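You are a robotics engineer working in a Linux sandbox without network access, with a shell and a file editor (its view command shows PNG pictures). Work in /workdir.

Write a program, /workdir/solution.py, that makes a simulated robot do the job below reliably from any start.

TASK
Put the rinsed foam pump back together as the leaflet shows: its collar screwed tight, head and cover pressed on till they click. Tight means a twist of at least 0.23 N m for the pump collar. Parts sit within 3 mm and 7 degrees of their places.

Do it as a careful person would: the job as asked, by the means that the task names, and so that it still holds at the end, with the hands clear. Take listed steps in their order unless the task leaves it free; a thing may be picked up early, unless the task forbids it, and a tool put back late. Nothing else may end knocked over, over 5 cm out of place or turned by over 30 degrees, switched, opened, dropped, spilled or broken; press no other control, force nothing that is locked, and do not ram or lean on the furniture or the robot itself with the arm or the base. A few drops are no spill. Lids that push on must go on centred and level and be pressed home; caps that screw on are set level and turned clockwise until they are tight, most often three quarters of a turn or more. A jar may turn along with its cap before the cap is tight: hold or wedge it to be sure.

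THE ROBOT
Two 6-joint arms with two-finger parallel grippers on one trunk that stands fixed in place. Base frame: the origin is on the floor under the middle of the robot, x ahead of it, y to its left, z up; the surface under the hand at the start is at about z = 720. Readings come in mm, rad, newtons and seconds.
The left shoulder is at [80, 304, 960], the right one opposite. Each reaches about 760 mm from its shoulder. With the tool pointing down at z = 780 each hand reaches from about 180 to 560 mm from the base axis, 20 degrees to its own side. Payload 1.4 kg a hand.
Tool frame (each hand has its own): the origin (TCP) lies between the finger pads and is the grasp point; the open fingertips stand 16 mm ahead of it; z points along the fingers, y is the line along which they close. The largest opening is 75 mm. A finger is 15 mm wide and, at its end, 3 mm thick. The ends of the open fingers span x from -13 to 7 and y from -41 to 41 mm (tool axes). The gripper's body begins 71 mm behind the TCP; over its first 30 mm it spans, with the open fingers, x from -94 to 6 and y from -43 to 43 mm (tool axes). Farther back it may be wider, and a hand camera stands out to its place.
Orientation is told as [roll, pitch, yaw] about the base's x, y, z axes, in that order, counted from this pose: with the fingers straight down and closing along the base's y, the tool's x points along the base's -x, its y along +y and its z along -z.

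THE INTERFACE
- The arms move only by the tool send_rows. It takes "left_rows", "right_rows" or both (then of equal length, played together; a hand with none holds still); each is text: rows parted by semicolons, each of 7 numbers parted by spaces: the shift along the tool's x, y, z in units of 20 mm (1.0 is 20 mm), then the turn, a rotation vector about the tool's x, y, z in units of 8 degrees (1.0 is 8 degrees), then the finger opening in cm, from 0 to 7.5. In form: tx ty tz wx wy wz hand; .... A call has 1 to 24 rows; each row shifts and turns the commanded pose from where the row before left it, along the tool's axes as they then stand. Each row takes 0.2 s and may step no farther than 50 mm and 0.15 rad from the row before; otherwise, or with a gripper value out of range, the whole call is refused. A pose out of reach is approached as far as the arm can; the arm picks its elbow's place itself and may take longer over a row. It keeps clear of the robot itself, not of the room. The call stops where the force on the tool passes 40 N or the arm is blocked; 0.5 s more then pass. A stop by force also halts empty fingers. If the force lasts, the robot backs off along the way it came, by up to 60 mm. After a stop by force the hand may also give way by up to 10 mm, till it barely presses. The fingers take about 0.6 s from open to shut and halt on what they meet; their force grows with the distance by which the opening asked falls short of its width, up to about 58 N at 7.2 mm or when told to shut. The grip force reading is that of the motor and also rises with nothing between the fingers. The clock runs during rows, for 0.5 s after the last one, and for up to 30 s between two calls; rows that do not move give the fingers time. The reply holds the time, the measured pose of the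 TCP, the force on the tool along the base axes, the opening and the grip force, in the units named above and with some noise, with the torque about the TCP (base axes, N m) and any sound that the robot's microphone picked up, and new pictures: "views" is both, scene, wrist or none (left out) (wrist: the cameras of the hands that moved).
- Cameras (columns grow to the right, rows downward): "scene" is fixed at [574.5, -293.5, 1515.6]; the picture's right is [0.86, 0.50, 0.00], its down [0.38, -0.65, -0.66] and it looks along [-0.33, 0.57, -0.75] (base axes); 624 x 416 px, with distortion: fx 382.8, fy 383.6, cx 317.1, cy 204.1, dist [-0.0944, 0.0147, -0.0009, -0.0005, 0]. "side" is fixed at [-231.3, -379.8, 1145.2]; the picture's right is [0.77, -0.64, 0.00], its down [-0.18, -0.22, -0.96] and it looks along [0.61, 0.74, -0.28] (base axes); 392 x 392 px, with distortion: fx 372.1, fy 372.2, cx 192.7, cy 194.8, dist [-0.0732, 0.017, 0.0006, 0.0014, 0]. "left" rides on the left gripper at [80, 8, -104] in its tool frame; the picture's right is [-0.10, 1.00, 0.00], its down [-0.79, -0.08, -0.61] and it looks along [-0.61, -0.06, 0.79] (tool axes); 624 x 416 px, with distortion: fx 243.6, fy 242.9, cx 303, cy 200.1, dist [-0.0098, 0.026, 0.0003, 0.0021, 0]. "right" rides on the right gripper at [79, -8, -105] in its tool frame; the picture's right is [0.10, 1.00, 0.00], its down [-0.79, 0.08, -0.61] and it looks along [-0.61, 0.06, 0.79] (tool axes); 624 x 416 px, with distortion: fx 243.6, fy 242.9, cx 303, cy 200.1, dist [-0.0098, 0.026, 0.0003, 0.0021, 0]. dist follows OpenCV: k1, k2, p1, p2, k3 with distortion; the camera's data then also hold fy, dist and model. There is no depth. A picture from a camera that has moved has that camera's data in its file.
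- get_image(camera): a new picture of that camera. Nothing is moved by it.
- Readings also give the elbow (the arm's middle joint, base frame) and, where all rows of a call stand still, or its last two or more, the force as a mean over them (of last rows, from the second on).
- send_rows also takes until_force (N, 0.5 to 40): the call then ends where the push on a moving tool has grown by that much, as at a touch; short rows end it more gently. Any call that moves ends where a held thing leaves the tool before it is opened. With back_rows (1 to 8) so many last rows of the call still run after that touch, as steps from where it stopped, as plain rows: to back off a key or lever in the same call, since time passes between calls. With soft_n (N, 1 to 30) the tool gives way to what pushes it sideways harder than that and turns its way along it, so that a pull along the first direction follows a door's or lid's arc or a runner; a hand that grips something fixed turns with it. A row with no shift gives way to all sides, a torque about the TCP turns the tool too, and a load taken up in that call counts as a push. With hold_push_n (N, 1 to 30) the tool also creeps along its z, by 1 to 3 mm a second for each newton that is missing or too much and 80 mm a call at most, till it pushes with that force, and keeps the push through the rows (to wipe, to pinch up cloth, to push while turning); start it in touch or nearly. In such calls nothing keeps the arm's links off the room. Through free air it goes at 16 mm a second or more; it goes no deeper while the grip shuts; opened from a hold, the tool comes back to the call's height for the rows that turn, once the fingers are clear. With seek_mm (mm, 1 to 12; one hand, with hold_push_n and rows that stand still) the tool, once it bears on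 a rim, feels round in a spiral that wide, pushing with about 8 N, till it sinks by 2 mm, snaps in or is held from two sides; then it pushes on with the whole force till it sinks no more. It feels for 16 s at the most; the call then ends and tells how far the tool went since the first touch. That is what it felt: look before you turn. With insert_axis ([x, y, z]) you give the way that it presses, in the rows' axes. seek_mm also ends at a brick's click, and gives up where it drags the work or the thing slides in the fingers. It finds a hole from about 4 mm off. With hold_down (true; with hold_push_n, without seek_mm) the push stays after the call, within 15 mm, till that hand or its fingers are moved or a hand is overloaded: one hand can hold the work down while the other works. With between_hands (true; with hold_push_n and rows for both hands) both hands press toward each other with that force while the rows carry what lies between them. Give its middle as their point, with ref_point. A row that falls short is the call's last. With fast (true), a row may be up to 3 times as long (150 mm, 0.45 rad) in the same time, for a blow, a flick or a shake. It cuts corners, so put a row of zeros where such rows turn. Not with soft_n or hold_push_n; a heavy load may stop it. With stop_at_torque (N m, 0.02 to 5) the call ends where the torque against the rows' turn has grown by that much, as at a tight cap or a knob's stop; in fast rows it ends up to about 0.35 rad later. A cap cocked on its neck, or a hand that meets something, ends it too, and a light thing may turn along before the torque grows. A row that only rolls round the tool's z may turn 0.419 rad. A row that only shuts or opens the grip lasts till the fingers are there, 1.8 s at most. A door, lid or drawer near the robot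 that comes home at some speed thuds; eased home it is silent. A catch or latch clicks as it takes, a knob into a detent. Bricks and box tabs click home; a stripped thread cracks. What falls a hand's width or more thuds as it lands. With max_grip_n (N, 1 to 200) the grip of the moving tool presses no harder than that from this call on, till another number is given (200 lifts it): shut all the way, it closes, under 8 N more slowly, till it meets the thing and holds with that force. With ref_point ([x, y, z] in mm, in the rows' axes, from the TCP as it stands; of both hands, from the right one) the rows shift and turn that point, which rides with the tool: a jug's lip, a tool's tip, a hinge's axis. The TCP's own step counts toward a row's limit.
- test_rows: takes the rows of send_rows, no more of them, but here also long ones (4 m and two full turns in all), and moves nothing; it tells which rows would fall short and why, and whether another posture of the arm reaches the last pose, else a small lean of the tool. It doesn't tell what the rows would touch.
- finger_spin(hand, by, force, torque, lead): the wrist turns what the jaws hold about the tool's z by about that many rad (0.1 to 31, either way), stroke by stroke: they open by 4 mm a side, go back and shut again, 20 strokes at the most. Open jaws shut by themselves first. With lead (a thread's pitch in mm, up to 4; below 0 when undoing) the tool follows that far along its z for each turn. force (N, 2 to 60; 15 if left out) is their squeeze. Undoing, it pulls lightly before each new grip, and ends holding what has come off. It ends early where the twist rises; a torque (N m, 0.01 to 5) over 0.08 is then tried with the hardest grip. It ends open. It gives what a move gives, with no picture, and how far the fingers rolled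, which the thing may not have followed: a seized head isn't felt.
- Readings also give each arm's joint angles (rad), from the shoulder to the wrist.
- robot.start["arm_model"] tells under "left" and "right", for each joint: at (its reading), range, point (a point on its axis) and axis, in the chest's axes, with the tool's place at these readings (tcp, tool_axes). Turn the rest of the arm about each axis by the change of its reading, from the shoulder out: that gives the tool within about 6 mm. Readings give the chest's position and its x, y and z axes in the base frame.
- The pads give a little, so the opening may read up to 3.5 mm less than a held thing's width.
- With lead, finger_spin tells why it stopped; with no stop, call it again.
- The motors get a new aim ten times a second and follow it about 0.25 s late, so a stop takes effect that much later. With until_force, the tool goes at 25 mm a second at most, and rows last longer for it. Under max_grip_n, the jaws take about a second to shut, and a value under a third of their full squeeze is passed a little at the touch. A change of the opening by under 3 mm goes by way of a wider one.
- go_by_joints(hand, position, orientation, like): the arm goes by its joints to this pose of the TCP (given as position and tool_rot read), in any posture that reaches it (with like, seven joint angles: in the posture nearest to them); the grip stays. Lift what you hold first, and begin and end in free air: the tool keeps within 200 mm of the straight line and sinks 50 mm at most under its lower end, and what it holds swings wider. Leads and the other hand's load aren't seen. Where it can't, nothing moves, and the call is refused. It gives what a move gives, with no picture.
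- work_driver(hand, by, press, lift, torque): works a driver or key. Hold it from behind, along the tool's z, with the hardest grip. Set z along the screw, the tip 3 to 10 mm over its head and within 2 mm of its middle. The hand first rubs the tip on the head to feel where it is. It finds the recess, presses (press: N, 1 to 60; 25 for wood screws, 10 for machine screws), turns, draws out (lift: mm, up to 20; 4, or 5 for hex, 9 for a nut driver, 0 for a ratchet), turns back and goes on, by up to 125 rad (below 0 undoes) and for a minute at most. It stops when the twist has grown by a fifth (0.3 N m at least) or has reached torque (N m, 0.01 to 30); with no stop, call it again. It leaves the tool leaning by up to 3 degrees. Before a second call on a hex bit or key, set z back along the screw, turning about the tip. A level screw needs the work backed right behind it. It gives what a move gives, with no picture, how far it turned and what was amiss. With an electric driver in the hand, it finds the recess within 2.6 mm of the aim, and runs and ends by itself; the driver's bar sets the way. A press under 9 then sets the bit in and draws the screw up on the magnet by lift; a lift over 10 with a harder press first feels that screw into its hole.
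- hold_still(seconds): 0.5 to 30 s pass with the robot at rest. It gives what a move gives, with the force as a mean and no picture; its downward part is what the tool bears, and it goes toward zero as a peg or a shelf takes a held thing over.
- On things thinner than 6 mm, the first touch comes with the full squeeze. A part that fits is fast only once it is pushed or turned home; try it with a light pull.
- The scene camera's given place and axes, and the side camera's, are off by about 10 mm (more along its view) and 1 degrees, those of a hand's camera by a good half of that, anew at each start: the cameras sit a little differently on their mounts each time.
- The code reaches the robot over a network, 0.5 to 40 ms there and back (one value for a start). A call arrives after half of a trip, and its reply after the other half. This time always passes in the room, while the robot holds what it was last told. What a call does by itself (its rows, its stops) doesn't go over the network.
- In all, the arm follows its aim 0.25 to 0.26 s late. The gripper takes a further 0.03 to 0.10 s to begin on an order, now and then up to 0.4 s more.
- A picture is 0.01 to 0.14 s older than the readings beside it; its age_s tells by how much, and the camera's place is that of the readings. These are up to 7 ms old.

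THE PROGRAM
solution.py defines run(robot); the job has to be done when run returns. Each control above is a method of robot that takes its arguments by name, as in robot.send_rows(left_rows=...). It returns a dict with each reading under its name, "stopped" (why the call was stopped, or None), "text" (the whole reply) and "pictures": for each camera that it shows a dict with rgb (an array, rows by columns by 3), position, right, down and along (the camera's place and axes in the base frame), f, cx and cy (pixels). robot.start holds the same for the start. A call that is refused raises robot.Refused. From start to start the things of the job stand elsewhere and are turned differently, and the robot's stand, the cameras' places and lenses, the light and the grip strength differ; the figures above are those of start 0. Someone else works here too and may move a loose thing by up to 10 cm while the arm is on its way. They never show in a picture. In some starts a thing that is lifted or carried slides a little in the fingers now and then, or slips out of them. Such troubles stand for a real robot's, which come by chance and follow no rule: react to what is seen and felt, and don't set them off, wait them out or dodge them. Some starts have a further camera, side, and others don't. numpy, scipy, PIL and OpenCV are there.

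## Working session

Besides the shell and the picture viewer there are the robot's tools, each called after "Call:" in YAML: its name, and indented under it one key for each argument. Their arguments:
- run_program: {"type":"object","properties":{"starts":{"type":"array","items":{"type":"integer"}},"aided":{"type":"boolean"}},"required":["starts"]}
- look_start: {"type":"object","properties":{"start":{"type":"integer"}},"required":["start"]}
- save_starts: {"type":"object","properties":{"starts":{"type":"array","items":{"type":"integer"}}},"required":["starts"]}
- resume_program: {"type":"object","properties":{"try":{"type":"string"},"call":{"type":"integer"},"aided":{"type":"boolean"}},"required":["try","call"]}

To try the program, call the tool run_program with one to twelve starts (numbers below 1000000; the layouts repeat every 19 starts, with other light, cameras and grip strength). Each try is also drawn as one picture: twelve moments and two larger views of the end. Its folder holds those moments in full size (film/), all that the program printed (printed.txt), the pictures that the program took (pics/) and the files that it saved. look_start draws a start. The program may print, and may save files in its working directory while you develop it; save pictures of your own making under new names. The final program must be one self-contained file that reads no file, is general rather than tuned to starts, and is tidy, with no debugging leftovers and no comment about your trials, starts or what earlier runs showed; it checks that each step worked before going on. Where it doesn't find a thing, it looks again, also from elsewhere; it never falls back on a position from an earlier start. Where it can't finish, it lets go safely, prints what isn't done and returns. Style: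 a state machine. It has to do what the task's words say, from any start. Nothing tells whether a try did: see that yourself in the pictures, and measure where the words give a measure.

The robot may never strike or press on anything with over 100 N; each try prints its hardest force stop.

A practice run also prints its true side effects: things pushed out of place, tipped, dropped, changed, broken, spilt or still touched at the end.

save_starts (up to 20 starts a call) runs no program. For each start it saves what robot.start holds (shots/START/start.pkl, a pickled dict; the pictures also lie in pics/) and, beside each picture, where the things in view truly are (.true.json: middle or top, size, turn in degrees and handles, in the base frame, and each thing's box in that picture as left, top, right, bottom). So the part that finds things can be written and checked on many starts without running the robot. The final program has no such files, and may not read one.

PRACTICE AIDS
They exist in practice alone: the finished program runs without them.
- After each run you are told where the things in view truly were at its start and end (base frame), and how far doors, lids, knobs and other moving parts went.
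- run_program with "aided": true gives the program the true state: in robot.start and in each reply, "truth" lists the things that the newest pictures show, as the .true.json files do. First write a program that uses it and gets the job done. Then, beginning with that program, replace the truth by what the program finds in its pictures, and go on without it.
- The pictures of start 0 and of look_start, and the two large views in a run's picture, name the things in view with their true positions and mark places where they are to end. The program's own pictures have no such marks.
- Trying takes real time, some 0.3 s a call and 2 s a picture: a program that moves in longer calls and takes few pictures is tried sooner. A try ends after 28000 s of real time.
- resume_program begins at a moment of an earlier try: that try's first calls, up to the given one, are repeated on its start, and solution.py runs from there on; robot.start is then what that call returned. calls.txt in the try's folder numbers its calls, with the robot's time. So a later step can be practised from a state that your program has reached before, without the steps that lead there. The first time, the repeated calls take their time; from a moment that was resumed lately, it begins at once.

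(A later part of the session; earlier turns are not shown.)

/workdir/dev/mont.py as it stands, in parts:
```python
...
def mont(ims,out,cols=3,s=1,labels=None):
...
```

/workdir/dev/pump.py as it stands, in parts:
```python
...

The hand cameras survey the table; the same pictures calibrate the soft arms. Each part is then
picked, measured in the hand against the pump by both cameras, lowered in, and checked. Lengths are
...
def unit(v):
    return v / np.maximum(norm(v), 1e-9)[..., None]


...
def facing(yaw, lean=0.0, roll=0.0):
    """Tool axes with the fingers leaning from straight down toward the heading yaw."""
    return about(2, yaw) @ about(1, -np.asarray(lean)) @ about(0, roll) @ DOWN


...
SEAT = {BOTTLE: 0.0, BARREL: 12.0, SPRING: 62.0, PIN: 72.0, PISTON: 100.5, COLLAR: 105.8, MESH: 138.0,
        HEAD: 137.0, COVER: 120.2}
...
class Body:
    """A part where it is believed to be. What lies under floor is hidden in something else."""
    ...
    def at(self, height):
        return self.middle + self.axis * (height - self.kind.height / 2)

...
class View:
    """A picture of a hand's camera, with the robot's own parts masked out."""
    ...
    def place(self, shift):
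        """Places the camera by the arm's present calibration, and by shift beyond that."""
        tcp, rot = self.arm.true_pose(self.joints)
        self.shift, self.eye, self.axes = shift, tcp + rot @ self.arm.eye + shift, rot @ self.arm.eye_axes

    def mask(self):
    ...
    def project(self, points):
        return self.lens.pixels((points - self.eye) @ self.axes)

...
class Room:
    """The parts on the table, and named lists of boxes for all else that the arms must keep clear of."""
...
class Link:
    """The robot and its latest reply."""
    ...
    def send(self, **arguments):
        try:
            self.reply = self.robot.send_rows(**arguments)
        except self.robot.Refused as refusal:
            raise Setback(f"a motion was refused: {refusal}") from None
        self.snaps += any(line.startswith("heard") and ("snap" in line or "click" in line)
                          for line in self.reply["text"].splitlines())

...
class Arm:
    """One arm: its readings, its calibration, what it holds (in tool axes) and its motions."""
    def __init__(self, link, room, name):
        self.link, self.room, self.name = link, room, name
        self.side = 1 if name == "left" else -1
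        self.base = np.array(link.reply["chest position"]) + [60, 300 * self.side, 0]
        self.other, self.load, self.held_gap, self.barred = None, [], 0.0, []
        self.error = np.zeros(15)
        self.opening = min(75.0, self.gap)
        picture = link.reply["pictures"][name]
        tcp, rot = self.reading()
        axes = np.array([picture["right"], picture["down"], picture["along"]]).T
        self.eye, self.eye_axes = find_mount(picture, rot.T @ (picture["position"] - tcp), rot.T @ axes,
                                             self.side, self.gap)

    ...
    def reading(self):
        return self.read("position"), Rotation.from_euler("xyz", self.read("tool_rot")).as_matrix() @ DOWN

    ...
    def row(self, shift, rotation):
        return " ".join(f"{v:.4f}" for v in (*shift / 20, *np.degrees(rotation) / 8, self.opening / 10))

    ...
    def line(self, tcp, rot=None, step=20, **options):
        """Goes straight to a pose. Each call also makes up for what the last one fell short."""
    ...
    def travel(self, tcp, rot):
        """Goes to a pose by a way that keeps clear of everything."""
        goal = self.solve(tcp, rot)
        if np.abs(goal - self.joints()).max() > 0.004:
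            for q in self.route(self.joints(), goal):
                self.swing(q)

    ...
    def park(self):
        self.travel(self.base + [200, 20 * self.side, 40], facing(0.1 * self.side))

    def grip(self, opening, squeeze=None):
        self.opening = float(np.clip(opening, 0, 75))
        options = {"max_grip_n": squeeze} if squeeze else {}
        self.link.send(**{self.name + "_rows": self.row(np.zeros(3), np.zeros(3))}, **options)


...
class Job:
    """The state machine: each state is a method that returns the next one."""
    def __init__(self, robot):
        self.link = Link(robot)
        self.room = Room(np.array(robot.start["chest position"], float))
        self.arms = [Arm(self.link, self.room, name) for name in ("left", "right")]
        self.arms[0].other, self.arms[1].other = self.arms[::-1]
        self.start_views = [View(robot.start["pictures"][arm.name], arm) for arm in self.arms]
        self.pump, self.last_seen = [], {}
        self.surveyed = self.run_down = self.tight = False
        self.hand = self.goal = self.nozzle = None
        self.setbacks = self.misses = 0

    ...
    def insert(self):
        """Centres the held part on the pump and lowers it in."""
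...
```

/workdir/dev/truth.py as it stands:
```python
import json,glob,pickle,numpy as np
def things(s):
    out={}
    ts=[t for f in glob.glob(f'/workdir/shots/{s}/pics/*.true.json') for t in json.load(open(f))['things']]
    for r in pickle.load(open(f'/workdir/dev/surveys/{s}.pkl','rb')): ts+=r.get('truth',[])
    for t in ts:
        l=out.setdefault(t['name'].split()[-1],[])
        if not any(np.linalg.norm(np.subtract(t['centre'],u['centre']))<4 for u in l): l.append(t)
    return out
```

View /tmp/m.png

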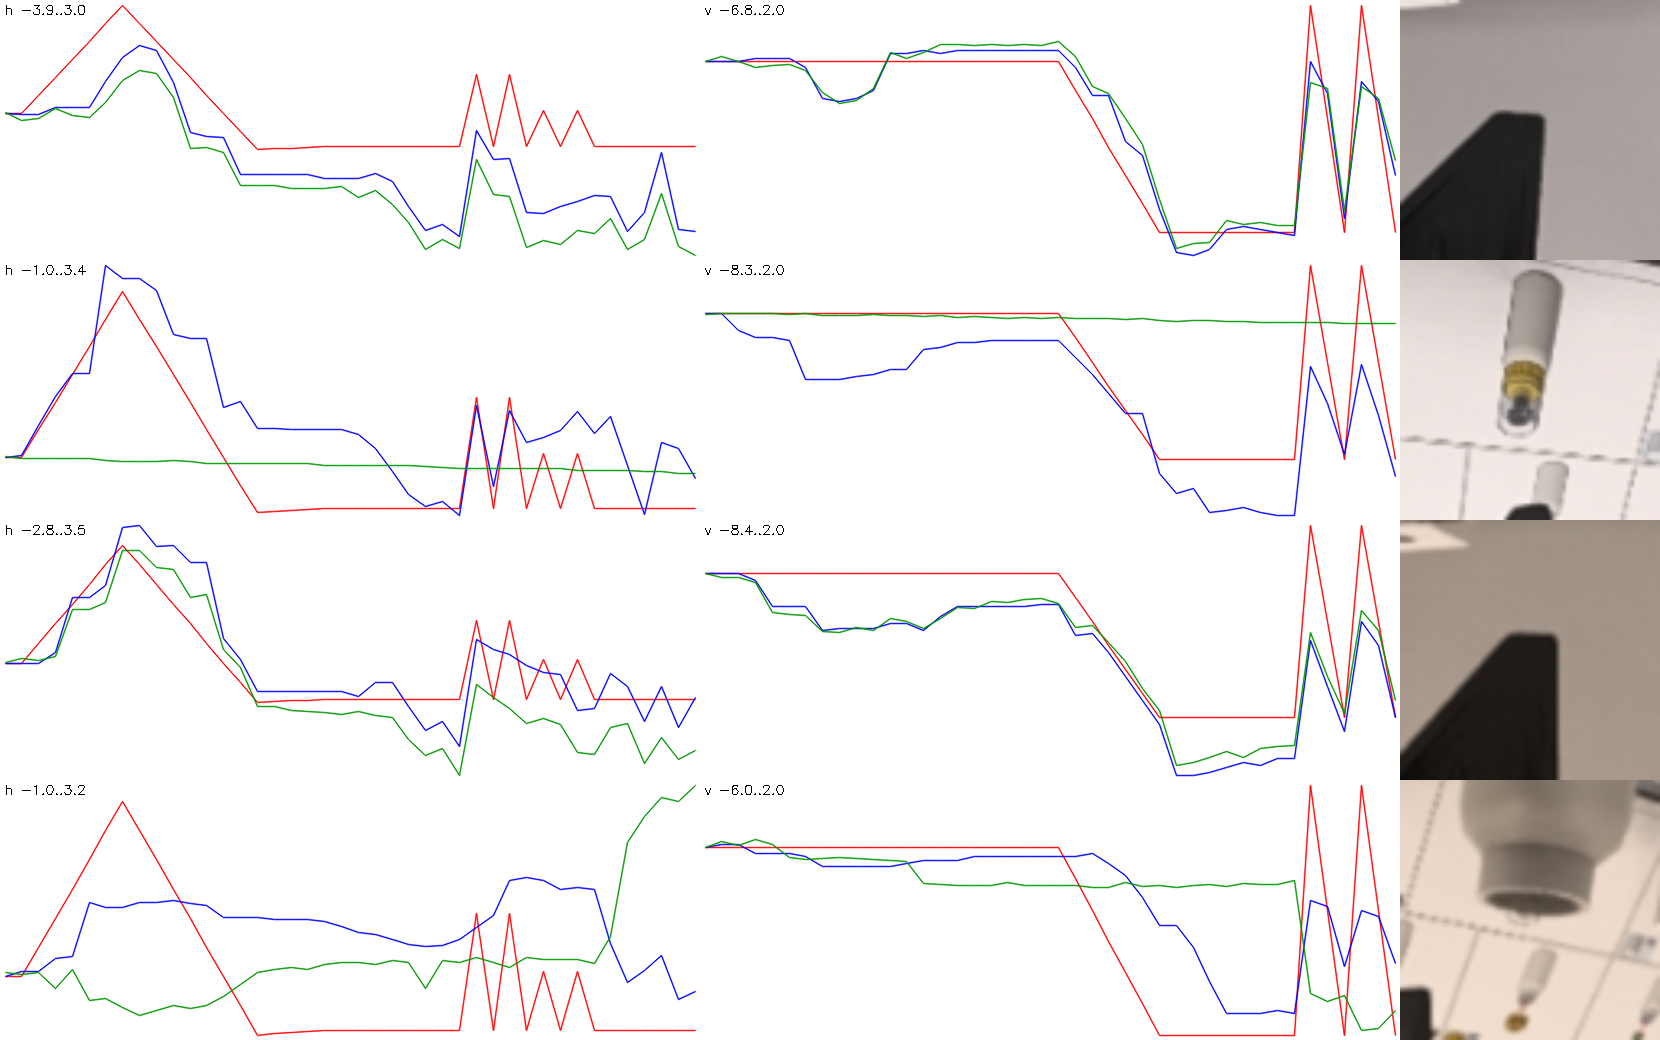

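```bash
cd /workdir; cat > solution.py <<'E'
import sys,time,pickle; sys.path.insert(0,'/workdir/dev')
from pump import *
np.set_printoptions(suppress=True,linewidth=200,precision=2)
def run(robot):
    job=Job(robot); a,b=job.arms; res={}
    a.grip(0); b.park(); P=np.array([330,150,900.]); R=facing(-0.3); a.travel(P,R)
    def mode(name,d,n,signs,**kw):
        out=[a.reading()[0]]
        for s in signs:
            job.link.send(left_rows=';'.join([a.row(a.reading()[1].T@np.array(d)*s,np.zeros(3))]*n),**kw); out.append(a.reading()[0])
        res[name]=D=np.diff(out,axis=0); print(name,'sd',D.std(0),'\n',D.T,flush=True)
    S=[1]*5+[-1]*5
    for st,n in ((0.04,20),(0.08,10),(0.16,5),(0.32,3),(0.1,1),(0.2,1)): mode('y %.2f x%d'%(st,n),(0,st,0),n,S)
    mode('x 0.04x20',(0.04,0,0),20,S)
    mode('z 0.08x24',(0,0,-0.08),24,S)
    mode('z 2x1',(0,0,-2),1,S)
    mode('z 0.4x5 until',(0,0,-0.4),5,S,until_force=20)
    mode('z 2x4',(0,0,-2),4,S)
E
```

```text
(no output)
```

Call:
run_program:
  starts: [2]
  aided: true

```text
start 2: the program ran to its end; ended at 256 s after 113 calls; force stops 0; side effects: none; picture: runs/031_start2/film.png
truly, at the start (base frame, mm): pump bottle middle [386.0, 217.0, 779.0], turned 45.0 degrees; pump barrel middle [270.0, 161.0, 732.0], turned 179.0 degrees; pump spring middle [469.0, 184.0, 738.0], turned 3.0 degrees; valve pin middle [350.0, 364.0, 748.0], turned -80.0 degrees; pump piston middle [472.0, 104.0, 743.0], turned 70.0 degrees; foam mesh middle [485.0, 232.0, 730.0], turned -112.0 degrees; pump collar middle [388.0, 67.0, 735.0], turned 160.0 degrees; pump head middle [334.0, -25.0, 734.0], turned -24.0 degrees; pump cover middle [260.0, 59.0, 747.0], turned 68.0 degrees; filter housing middle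 [305.0, -145.0, 785.0], turned -90.0 degrees; filter housing middle [393.0, -145.0, 785.0], turned -90.0 degrees; parts holder middle [394.0, 372.0, 762.0], turned -80.0 degrees; sediment cartridge middle [305.0, -240.0, 777.0], turned -90.0 degrees; drip grid middle [227.0, -200.0, 733.0], turned -90.0 degrees; filter housing middle [481.0, -145.0, 785.0], turned -90.0 degrees; carbon cartridge middle [393.0, -240.0, 777.0], turned -90.0 degrees
truly, at the end (base frame, mm): pump bottle middle [386.0, 217.0, 779.0], turned 45.0 degrees; pump barrel middle [270.0, 161.0, 732.0], turned 179.0 degrees; pump spring middle [469.0, 184.0, 738.0], turned 3.0 degrees; valve pin middle [350.0, 364.0, 748.0], turned -80.0 degrees; pump piston middle [472.0, 104.0, 743.0], turned 70.0 degrees; foam mesh middle [485.0, 232.0, 730.0], turned -112.0 degrees; pump collar middle [388.0, 67.0, 735.0], turned 160.0 degrees; pump head middle [334.0, -25.0, 734.0], turned -24.0 degrees; pump cover middle [260.0, 59.0, 747.0], turned 68.0 degrees; sediment cartridge middle [305.0, -240.0, 777.0], turned -90.0 degrees; seal ring middle [245.0, -352.0, 734.0], turned -90.0 degrees; carbon cartridge middle [393.0, -240.0, 777.0], turned -90.0 degrees; filter housing middle [305.0, -145.0, 785.0], turned -90.0 degrees; parts holder middle [394.0, 372.0, 762.0], turned -80.0 degrees; seal ring middle [245.0, -440.0, 734.0], turned -90.0 degrees; drip grid middle [227.0, -200.0, 733.0], turned -90.0 degrees
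y 0.04 x20 sd [0.03 0.08 0.06] 
 [[ 0.   0.  -0.1  0.   0.   0.   0.   0.   0.   0. ]
 [ 0.2 -0.1  0.   0.   0.   0.   0.  -0.1  0.   0. ]
 [ 0.1 -0.1  0.  -0.1  0.  -0.1  0.  -0.1  0.   0. ]]
y 0.08 x10 sd [0.65 0.85 0.24] 
 [[ 0.   0.1  1.   0.   1.  -1.2  0.2 -0.2 -0.4 -0.7]
 [ 0.   0.1  1.   0.9  1.2 -0.8 -0.3 -0.4 -0.5 -1.7]
 [-0.1  0.3 -0.5  0.   0.1 -0.4  0.   0.  -0.3  0.1]]
y 0.16 x5 sd [0.48 0.9  0.15] 
 [[ 0.4  0.2  0.4 -0.1  0.7 -0.3 -0.1  0.1 -0.6 -1. ]
 [ 0.7  0.4  1.2 -0.1  1.  -0.2 -0.2 -0.7 -0.7 -2. ]
 [ 0.1  0.  -0.1  0.   0.1 -0.4  0.1  0.   0.1 -0.1]]
y 0.32 x3 sd [0.42 0.86 0.47] 
 [[ 0.7  0.1 -0.5  0.3 -0.6  0.   0.  -0.3  0.7  0. ]
 [ 0.9  0.2  0.6  1.3  0.6  0.  -0.4 -0.6 -1.  -1.6]
 [ 0.3  0.  -0.6  0.  -0.2  0.  -0.1  0.1  1.3  0.4]]
y 0.10 x1 sd [0.19 0.21 0.23] 
 [[ 0.1  0.1  0.   0.   0.   0.  -0.4  0.3 -0.3  0. ]
 [ 0.   0.2  0.   0.   0.   0.  -0.5  0.2 -0.1  0.3]
 [ 0.1 -0.1  0.   0.   0.   0.  -0.7  0.1 -0.3  0. ]]
y 0.20 x1 sd [0.12 0.3  0.08] 
 [[ 0.   0.3  0.1 -0.1 -0.1  0.   0.   0.  -0.1  0.1]
 [-0.1  0.   0.8  0.   0.   0.   0.   0.  -0.5  0. ]
 [ 0.  -0.1 -0.1 -0.1  0.   0.   0.   0.   0.2  0. ]]
x 0.04x20 sd [0.05 0.04 0.04] 
 [[ 0.   0.1  0.   0.1  0.   0.1  0.   0.   0.1  0. ]
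 [ 0.   0.   0.   0.  -0.1  0.   0.  -0.1  0.   0. ]
 [ 0.1  0.   0.   0.   0.   0.   0.1  0.   0.   0. ]]
z 0.08x24 sd [0.63 0.55 2.03] 
 [[-0.5  0.3  0.1 -0.3  0.7 -1.6  0.5  0.1  0.4 -0.3]
 [-0.1  0.6 -0.9  0.8 -0.8  0.4  0.3 -0.5  0.3  0.1]
 [-1.4 -1.8 -2.7 -3.  -1.3 -0.6  2.2  2.1  1.7  2.5]]
z 2x1 sd [0.59 0.27 1.48] 
 [[ 0.2  0.4  0.1  0.2 -0.2 -0.4 -1.1  0.4 -0.9  0.9]
 [-0.2 -0.3 -0.1  0.2  0.   0.4  0.4 -0.2  0.3 -0.3]
 [-0.5 -1.3 -0.5 -2.3 -2.2  0.3  0.4  1.9  1.5  1.9]]
z 0.4x5 until sd [0.76 0.47 1.45] 
 [[ 0.3  0.1 -0.6  0.7  1.  -0.7 -0.4  0.6 -1.4  0.9]
 [-0.1 -1.1  0.5  0.1  0.6 -0.1  0.1 -0.1  0.3 -0.5]
 [-0.1 -0.6 -2.2 -0.5 -1.6  0.2  0.3  2.5  1.4  2.2]]
z 2x4 sd [0.75 0.47 7.44] 
 [[-0.4  1.1 -0.2 -0.5  0.9 -1.5 -0.2  0.9 -0.3 -0.2]
 [-0.4  0.1 -0.1  0.1 -0.5  0.9  0.3 -0.3  0.8 -0.4]
 [-5.  -7.2 -8.7 -8.2 -7.4  2.8  8.5  8.8  8.5  7. ]]
```

```bash
cd /workdir/dev; cat > dumps.py <<'E'
import sys,glob,pickle; sys.path.insert(0,'/workdir/dev')
import pump; from pump import *; from mont import mont
np.set_printoptions(suppress=True,linewidth=200,precision=1)
K={k.name:k for k in SEAT}
def B(t): return Body(K[t[0]],*t[1:])
class Still:
    class Refused(Exception): pass
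    def __init__(s,r): s.start=r
    def send_rows(s,**kw): return s.start
def load(run,k):
    f=glob.glob('/workdir/runs/%s/ov/%03d_*.pkl'%(run,k))[0] if isinstance(k,int) else k
    d=pickle.load(open(f,'rb')); r=d['reply']
    for p in r['pictures'].values(): p['rgb']=cv2.imdecode(p['rgb'],1)
    job=Job.__new__(Job); job.link=Link(Still(r)); job.room=room=Room(np.array(r['chest position'],float)); room.blocks=d['blocks']; room.parts={K[t[0]]:B(t) for t in d['parts']}
    job.arms=[]
    for name,(e,eye,ax,ld) in zip(('left','right'),d['arms']):
        a=Arm.__new__(Arm); a.link,a.room,a.name=job.link,room,name; a.side=1 if name=='left' else -1; a.base=np.array(r['chest position'])+[60,300*a.side,0]
        a.error,a.eye,a.eye_axes,a.load,a.barred,a.opening,a.held_gap=e,eye,ax,[B(t) for t in ld],[],0,0; job.arms.append(a)
    job.arms[0].other,job.arms[1].other=job.arms[::-1]; job.pump=[K[n] for n in d['pump']]; job.run_down=d.get('run_down',False); job.hand=job.arms[d['hand']=='right']
    d['seen']=[B(t) for t in d['seen']]; d['was']=[B(t) for t in d.get('was',[])]; d['name']=f.split('/')[-1][:-4]
    return job,d
def views(job,d):
    vs=[View(job.link.reply['pictures'][a.name],a) for a in (job.hand,job.hand.other) if a.name in job.link.reply['pictures']]
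    for v,s in zip(vs,d.get('shifts',())): v.place(s); v.mask()
    return vs
def upright_crop(v,body,lo,hi,half=36,sc=7):
    ex=unit(np.cross(body.axis,v.eye-body.middle)); xs=np.arange(-half,half,1/sc); hs=np.arange(hi,lo,-1/sc)
    u=v.project(body.at(0)+hs[:,None,None]*body.axis+xs[None,:,None]*ex).astype(np.float32)
    im=cv2.remap(v.rgb,u,None,cv2.INTER_CUBIC); im=(255*np.clip(im*0.6,0,1)**0.8).astype(np.uint8)[:,:,::-1].copy()
    for h in range(int(lo),int(hi)):
        if h%5==0: r=int((hi-h)*sc); cv2.line(im,(0,r),(10,r),(0,0,255)); h%10 or cv2.putText(im,str(h),(12,r+4),0,0.4,(0,0,255))
    for x in range(-half+half%5,half,5): c=int((x+half)*sc); cv2.line(im,(c,0),(c,12 if x%10==0 else 6),(0,0,255))
    return im
E
cat > t1.py <<'E'
from dumps import *
ims=[]
for run,k in (('028_start2',3),('028_start17',7),('028_start2',28)):
    job,d=load(run,k); own,side=views(job,d); b=d['seen'][-1]
    print(d['name'],side.eye-b.middle)
    ims.append(upright_crop(side,b,-25,125) if k!=28 else upright_crop(side,d['seen'][0],45,195))
mont(ims,'/tmp/m.png',3)
E
python3 t1.py
```

```text
003_cmp_barrel [-152.2 -144.4  -33.4]
007_cmp_barrel [-214.7  -53.7   69.7]
028_cmp_piston [   4.2 -214.9    8.6]
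```

View /tmp/m.png

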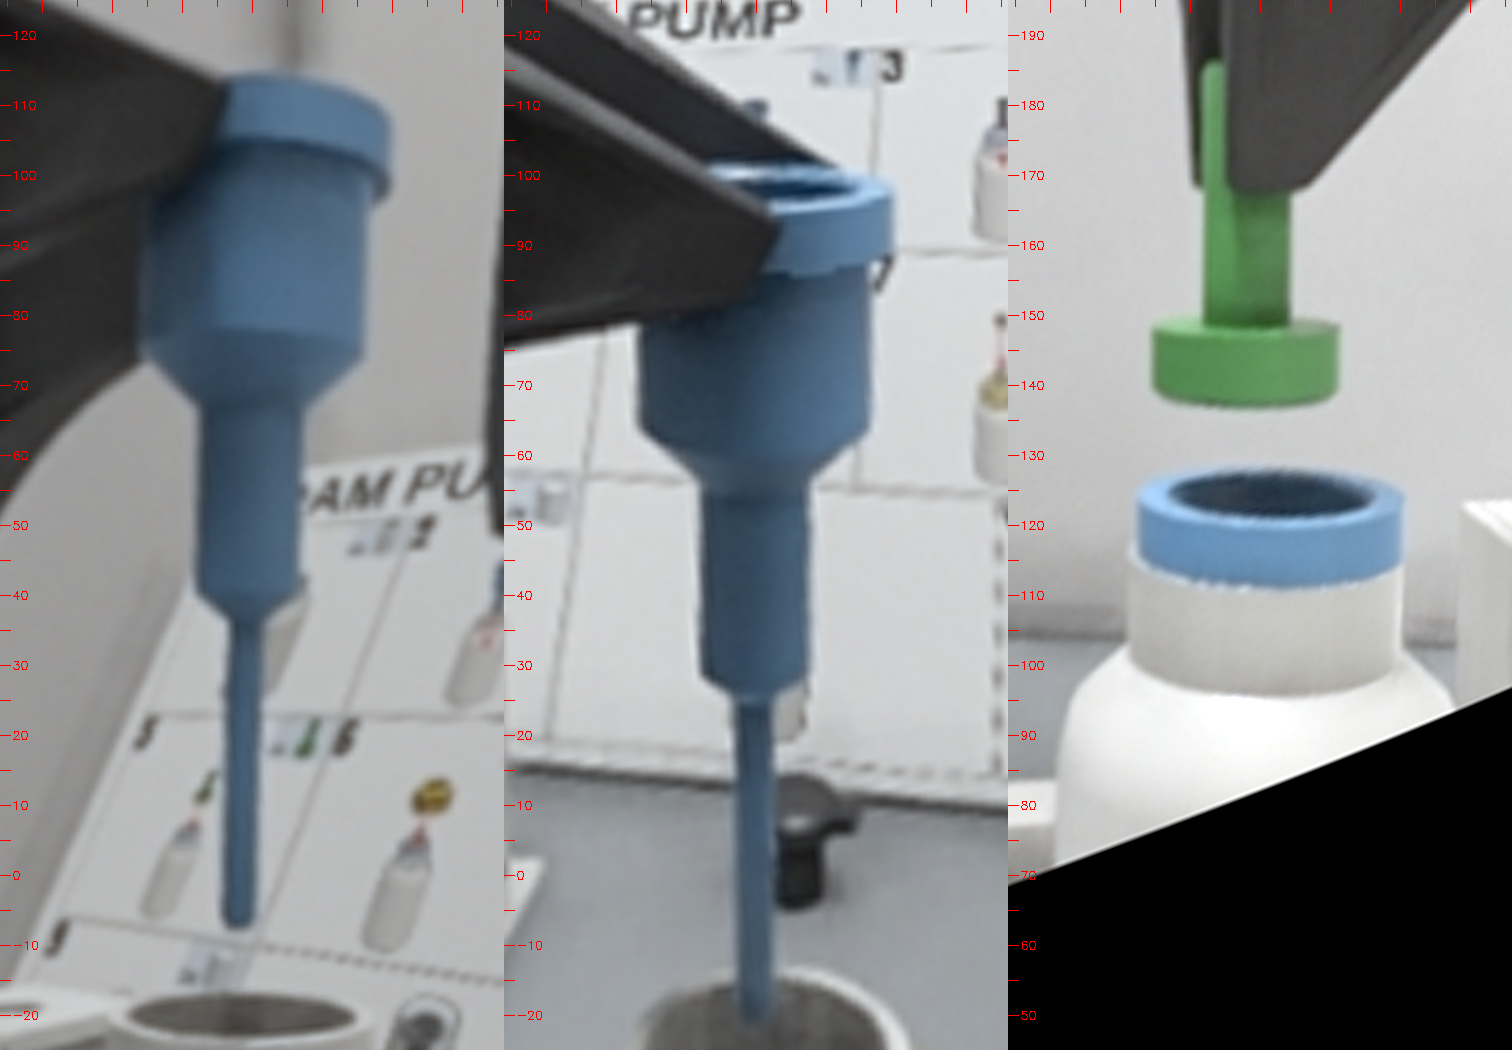

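```bash
cd /workdir/dev; cat > t1.py <<'E'
from dumps import *
ims=[]
for run,k in (('028_start2',15),('028_start2',22),('028_start2',37),('028_start2',38)):
    job,d=load(run,k); own,side=views(job,d); b=d['seen'][-1]
    print(d['name'],side.eye-b.middle)
    ims.append(upright_crop(side,b,-25,50,28,7.5)); ims.append(upright_crop(own,b,-45,50,28,6))
mont(ims[::2]+ims[1::2],'/tmp/m.png',4)
E
python3 t1.py; python3 - <<'E'
from truth import *
print({k:v[0]['size'] for k,v in things(2).items()})
E
```

```text
015_cmp_spring [   7.8 -211.7   10.9]
022_cmp_pin [  -1.2 -216.2   11.6]
037_cmp_collar [  -1.9 -211.6   12.4]
038_cmp_collar [  -1.  -208.5   56.8]
{'bottle': [58.0, 58.0, 118.0], 'barrel': [38.0, 38.0, 114.0], 'spring': [10.0, 10.0, 36.0], 'pin': [10.0, 10.0, 46.0], 'piston': [27.0, 27.0, 47.0], 'mesh': [12.0, 12.0, 20.0], 'collar': [51.0, 51.0, 30.0], 'head': [31.0, 36.0, 29.0], 'cover': [52.0, 52.0, 54.0], 'housing': [58.0, 58.0, 130.0], 'holder': [60.0, 230.0, 84.0], 'cartridge': [37.0, 37.0, 115.0], 'grid': [70.0, 41.0, 26.0], 'leaflet': [420.0, 193.0, 265.0], 'ring': [57.0, 57.0, 4.0], 'rest': [250.0, 36.0, 12.0]}
```

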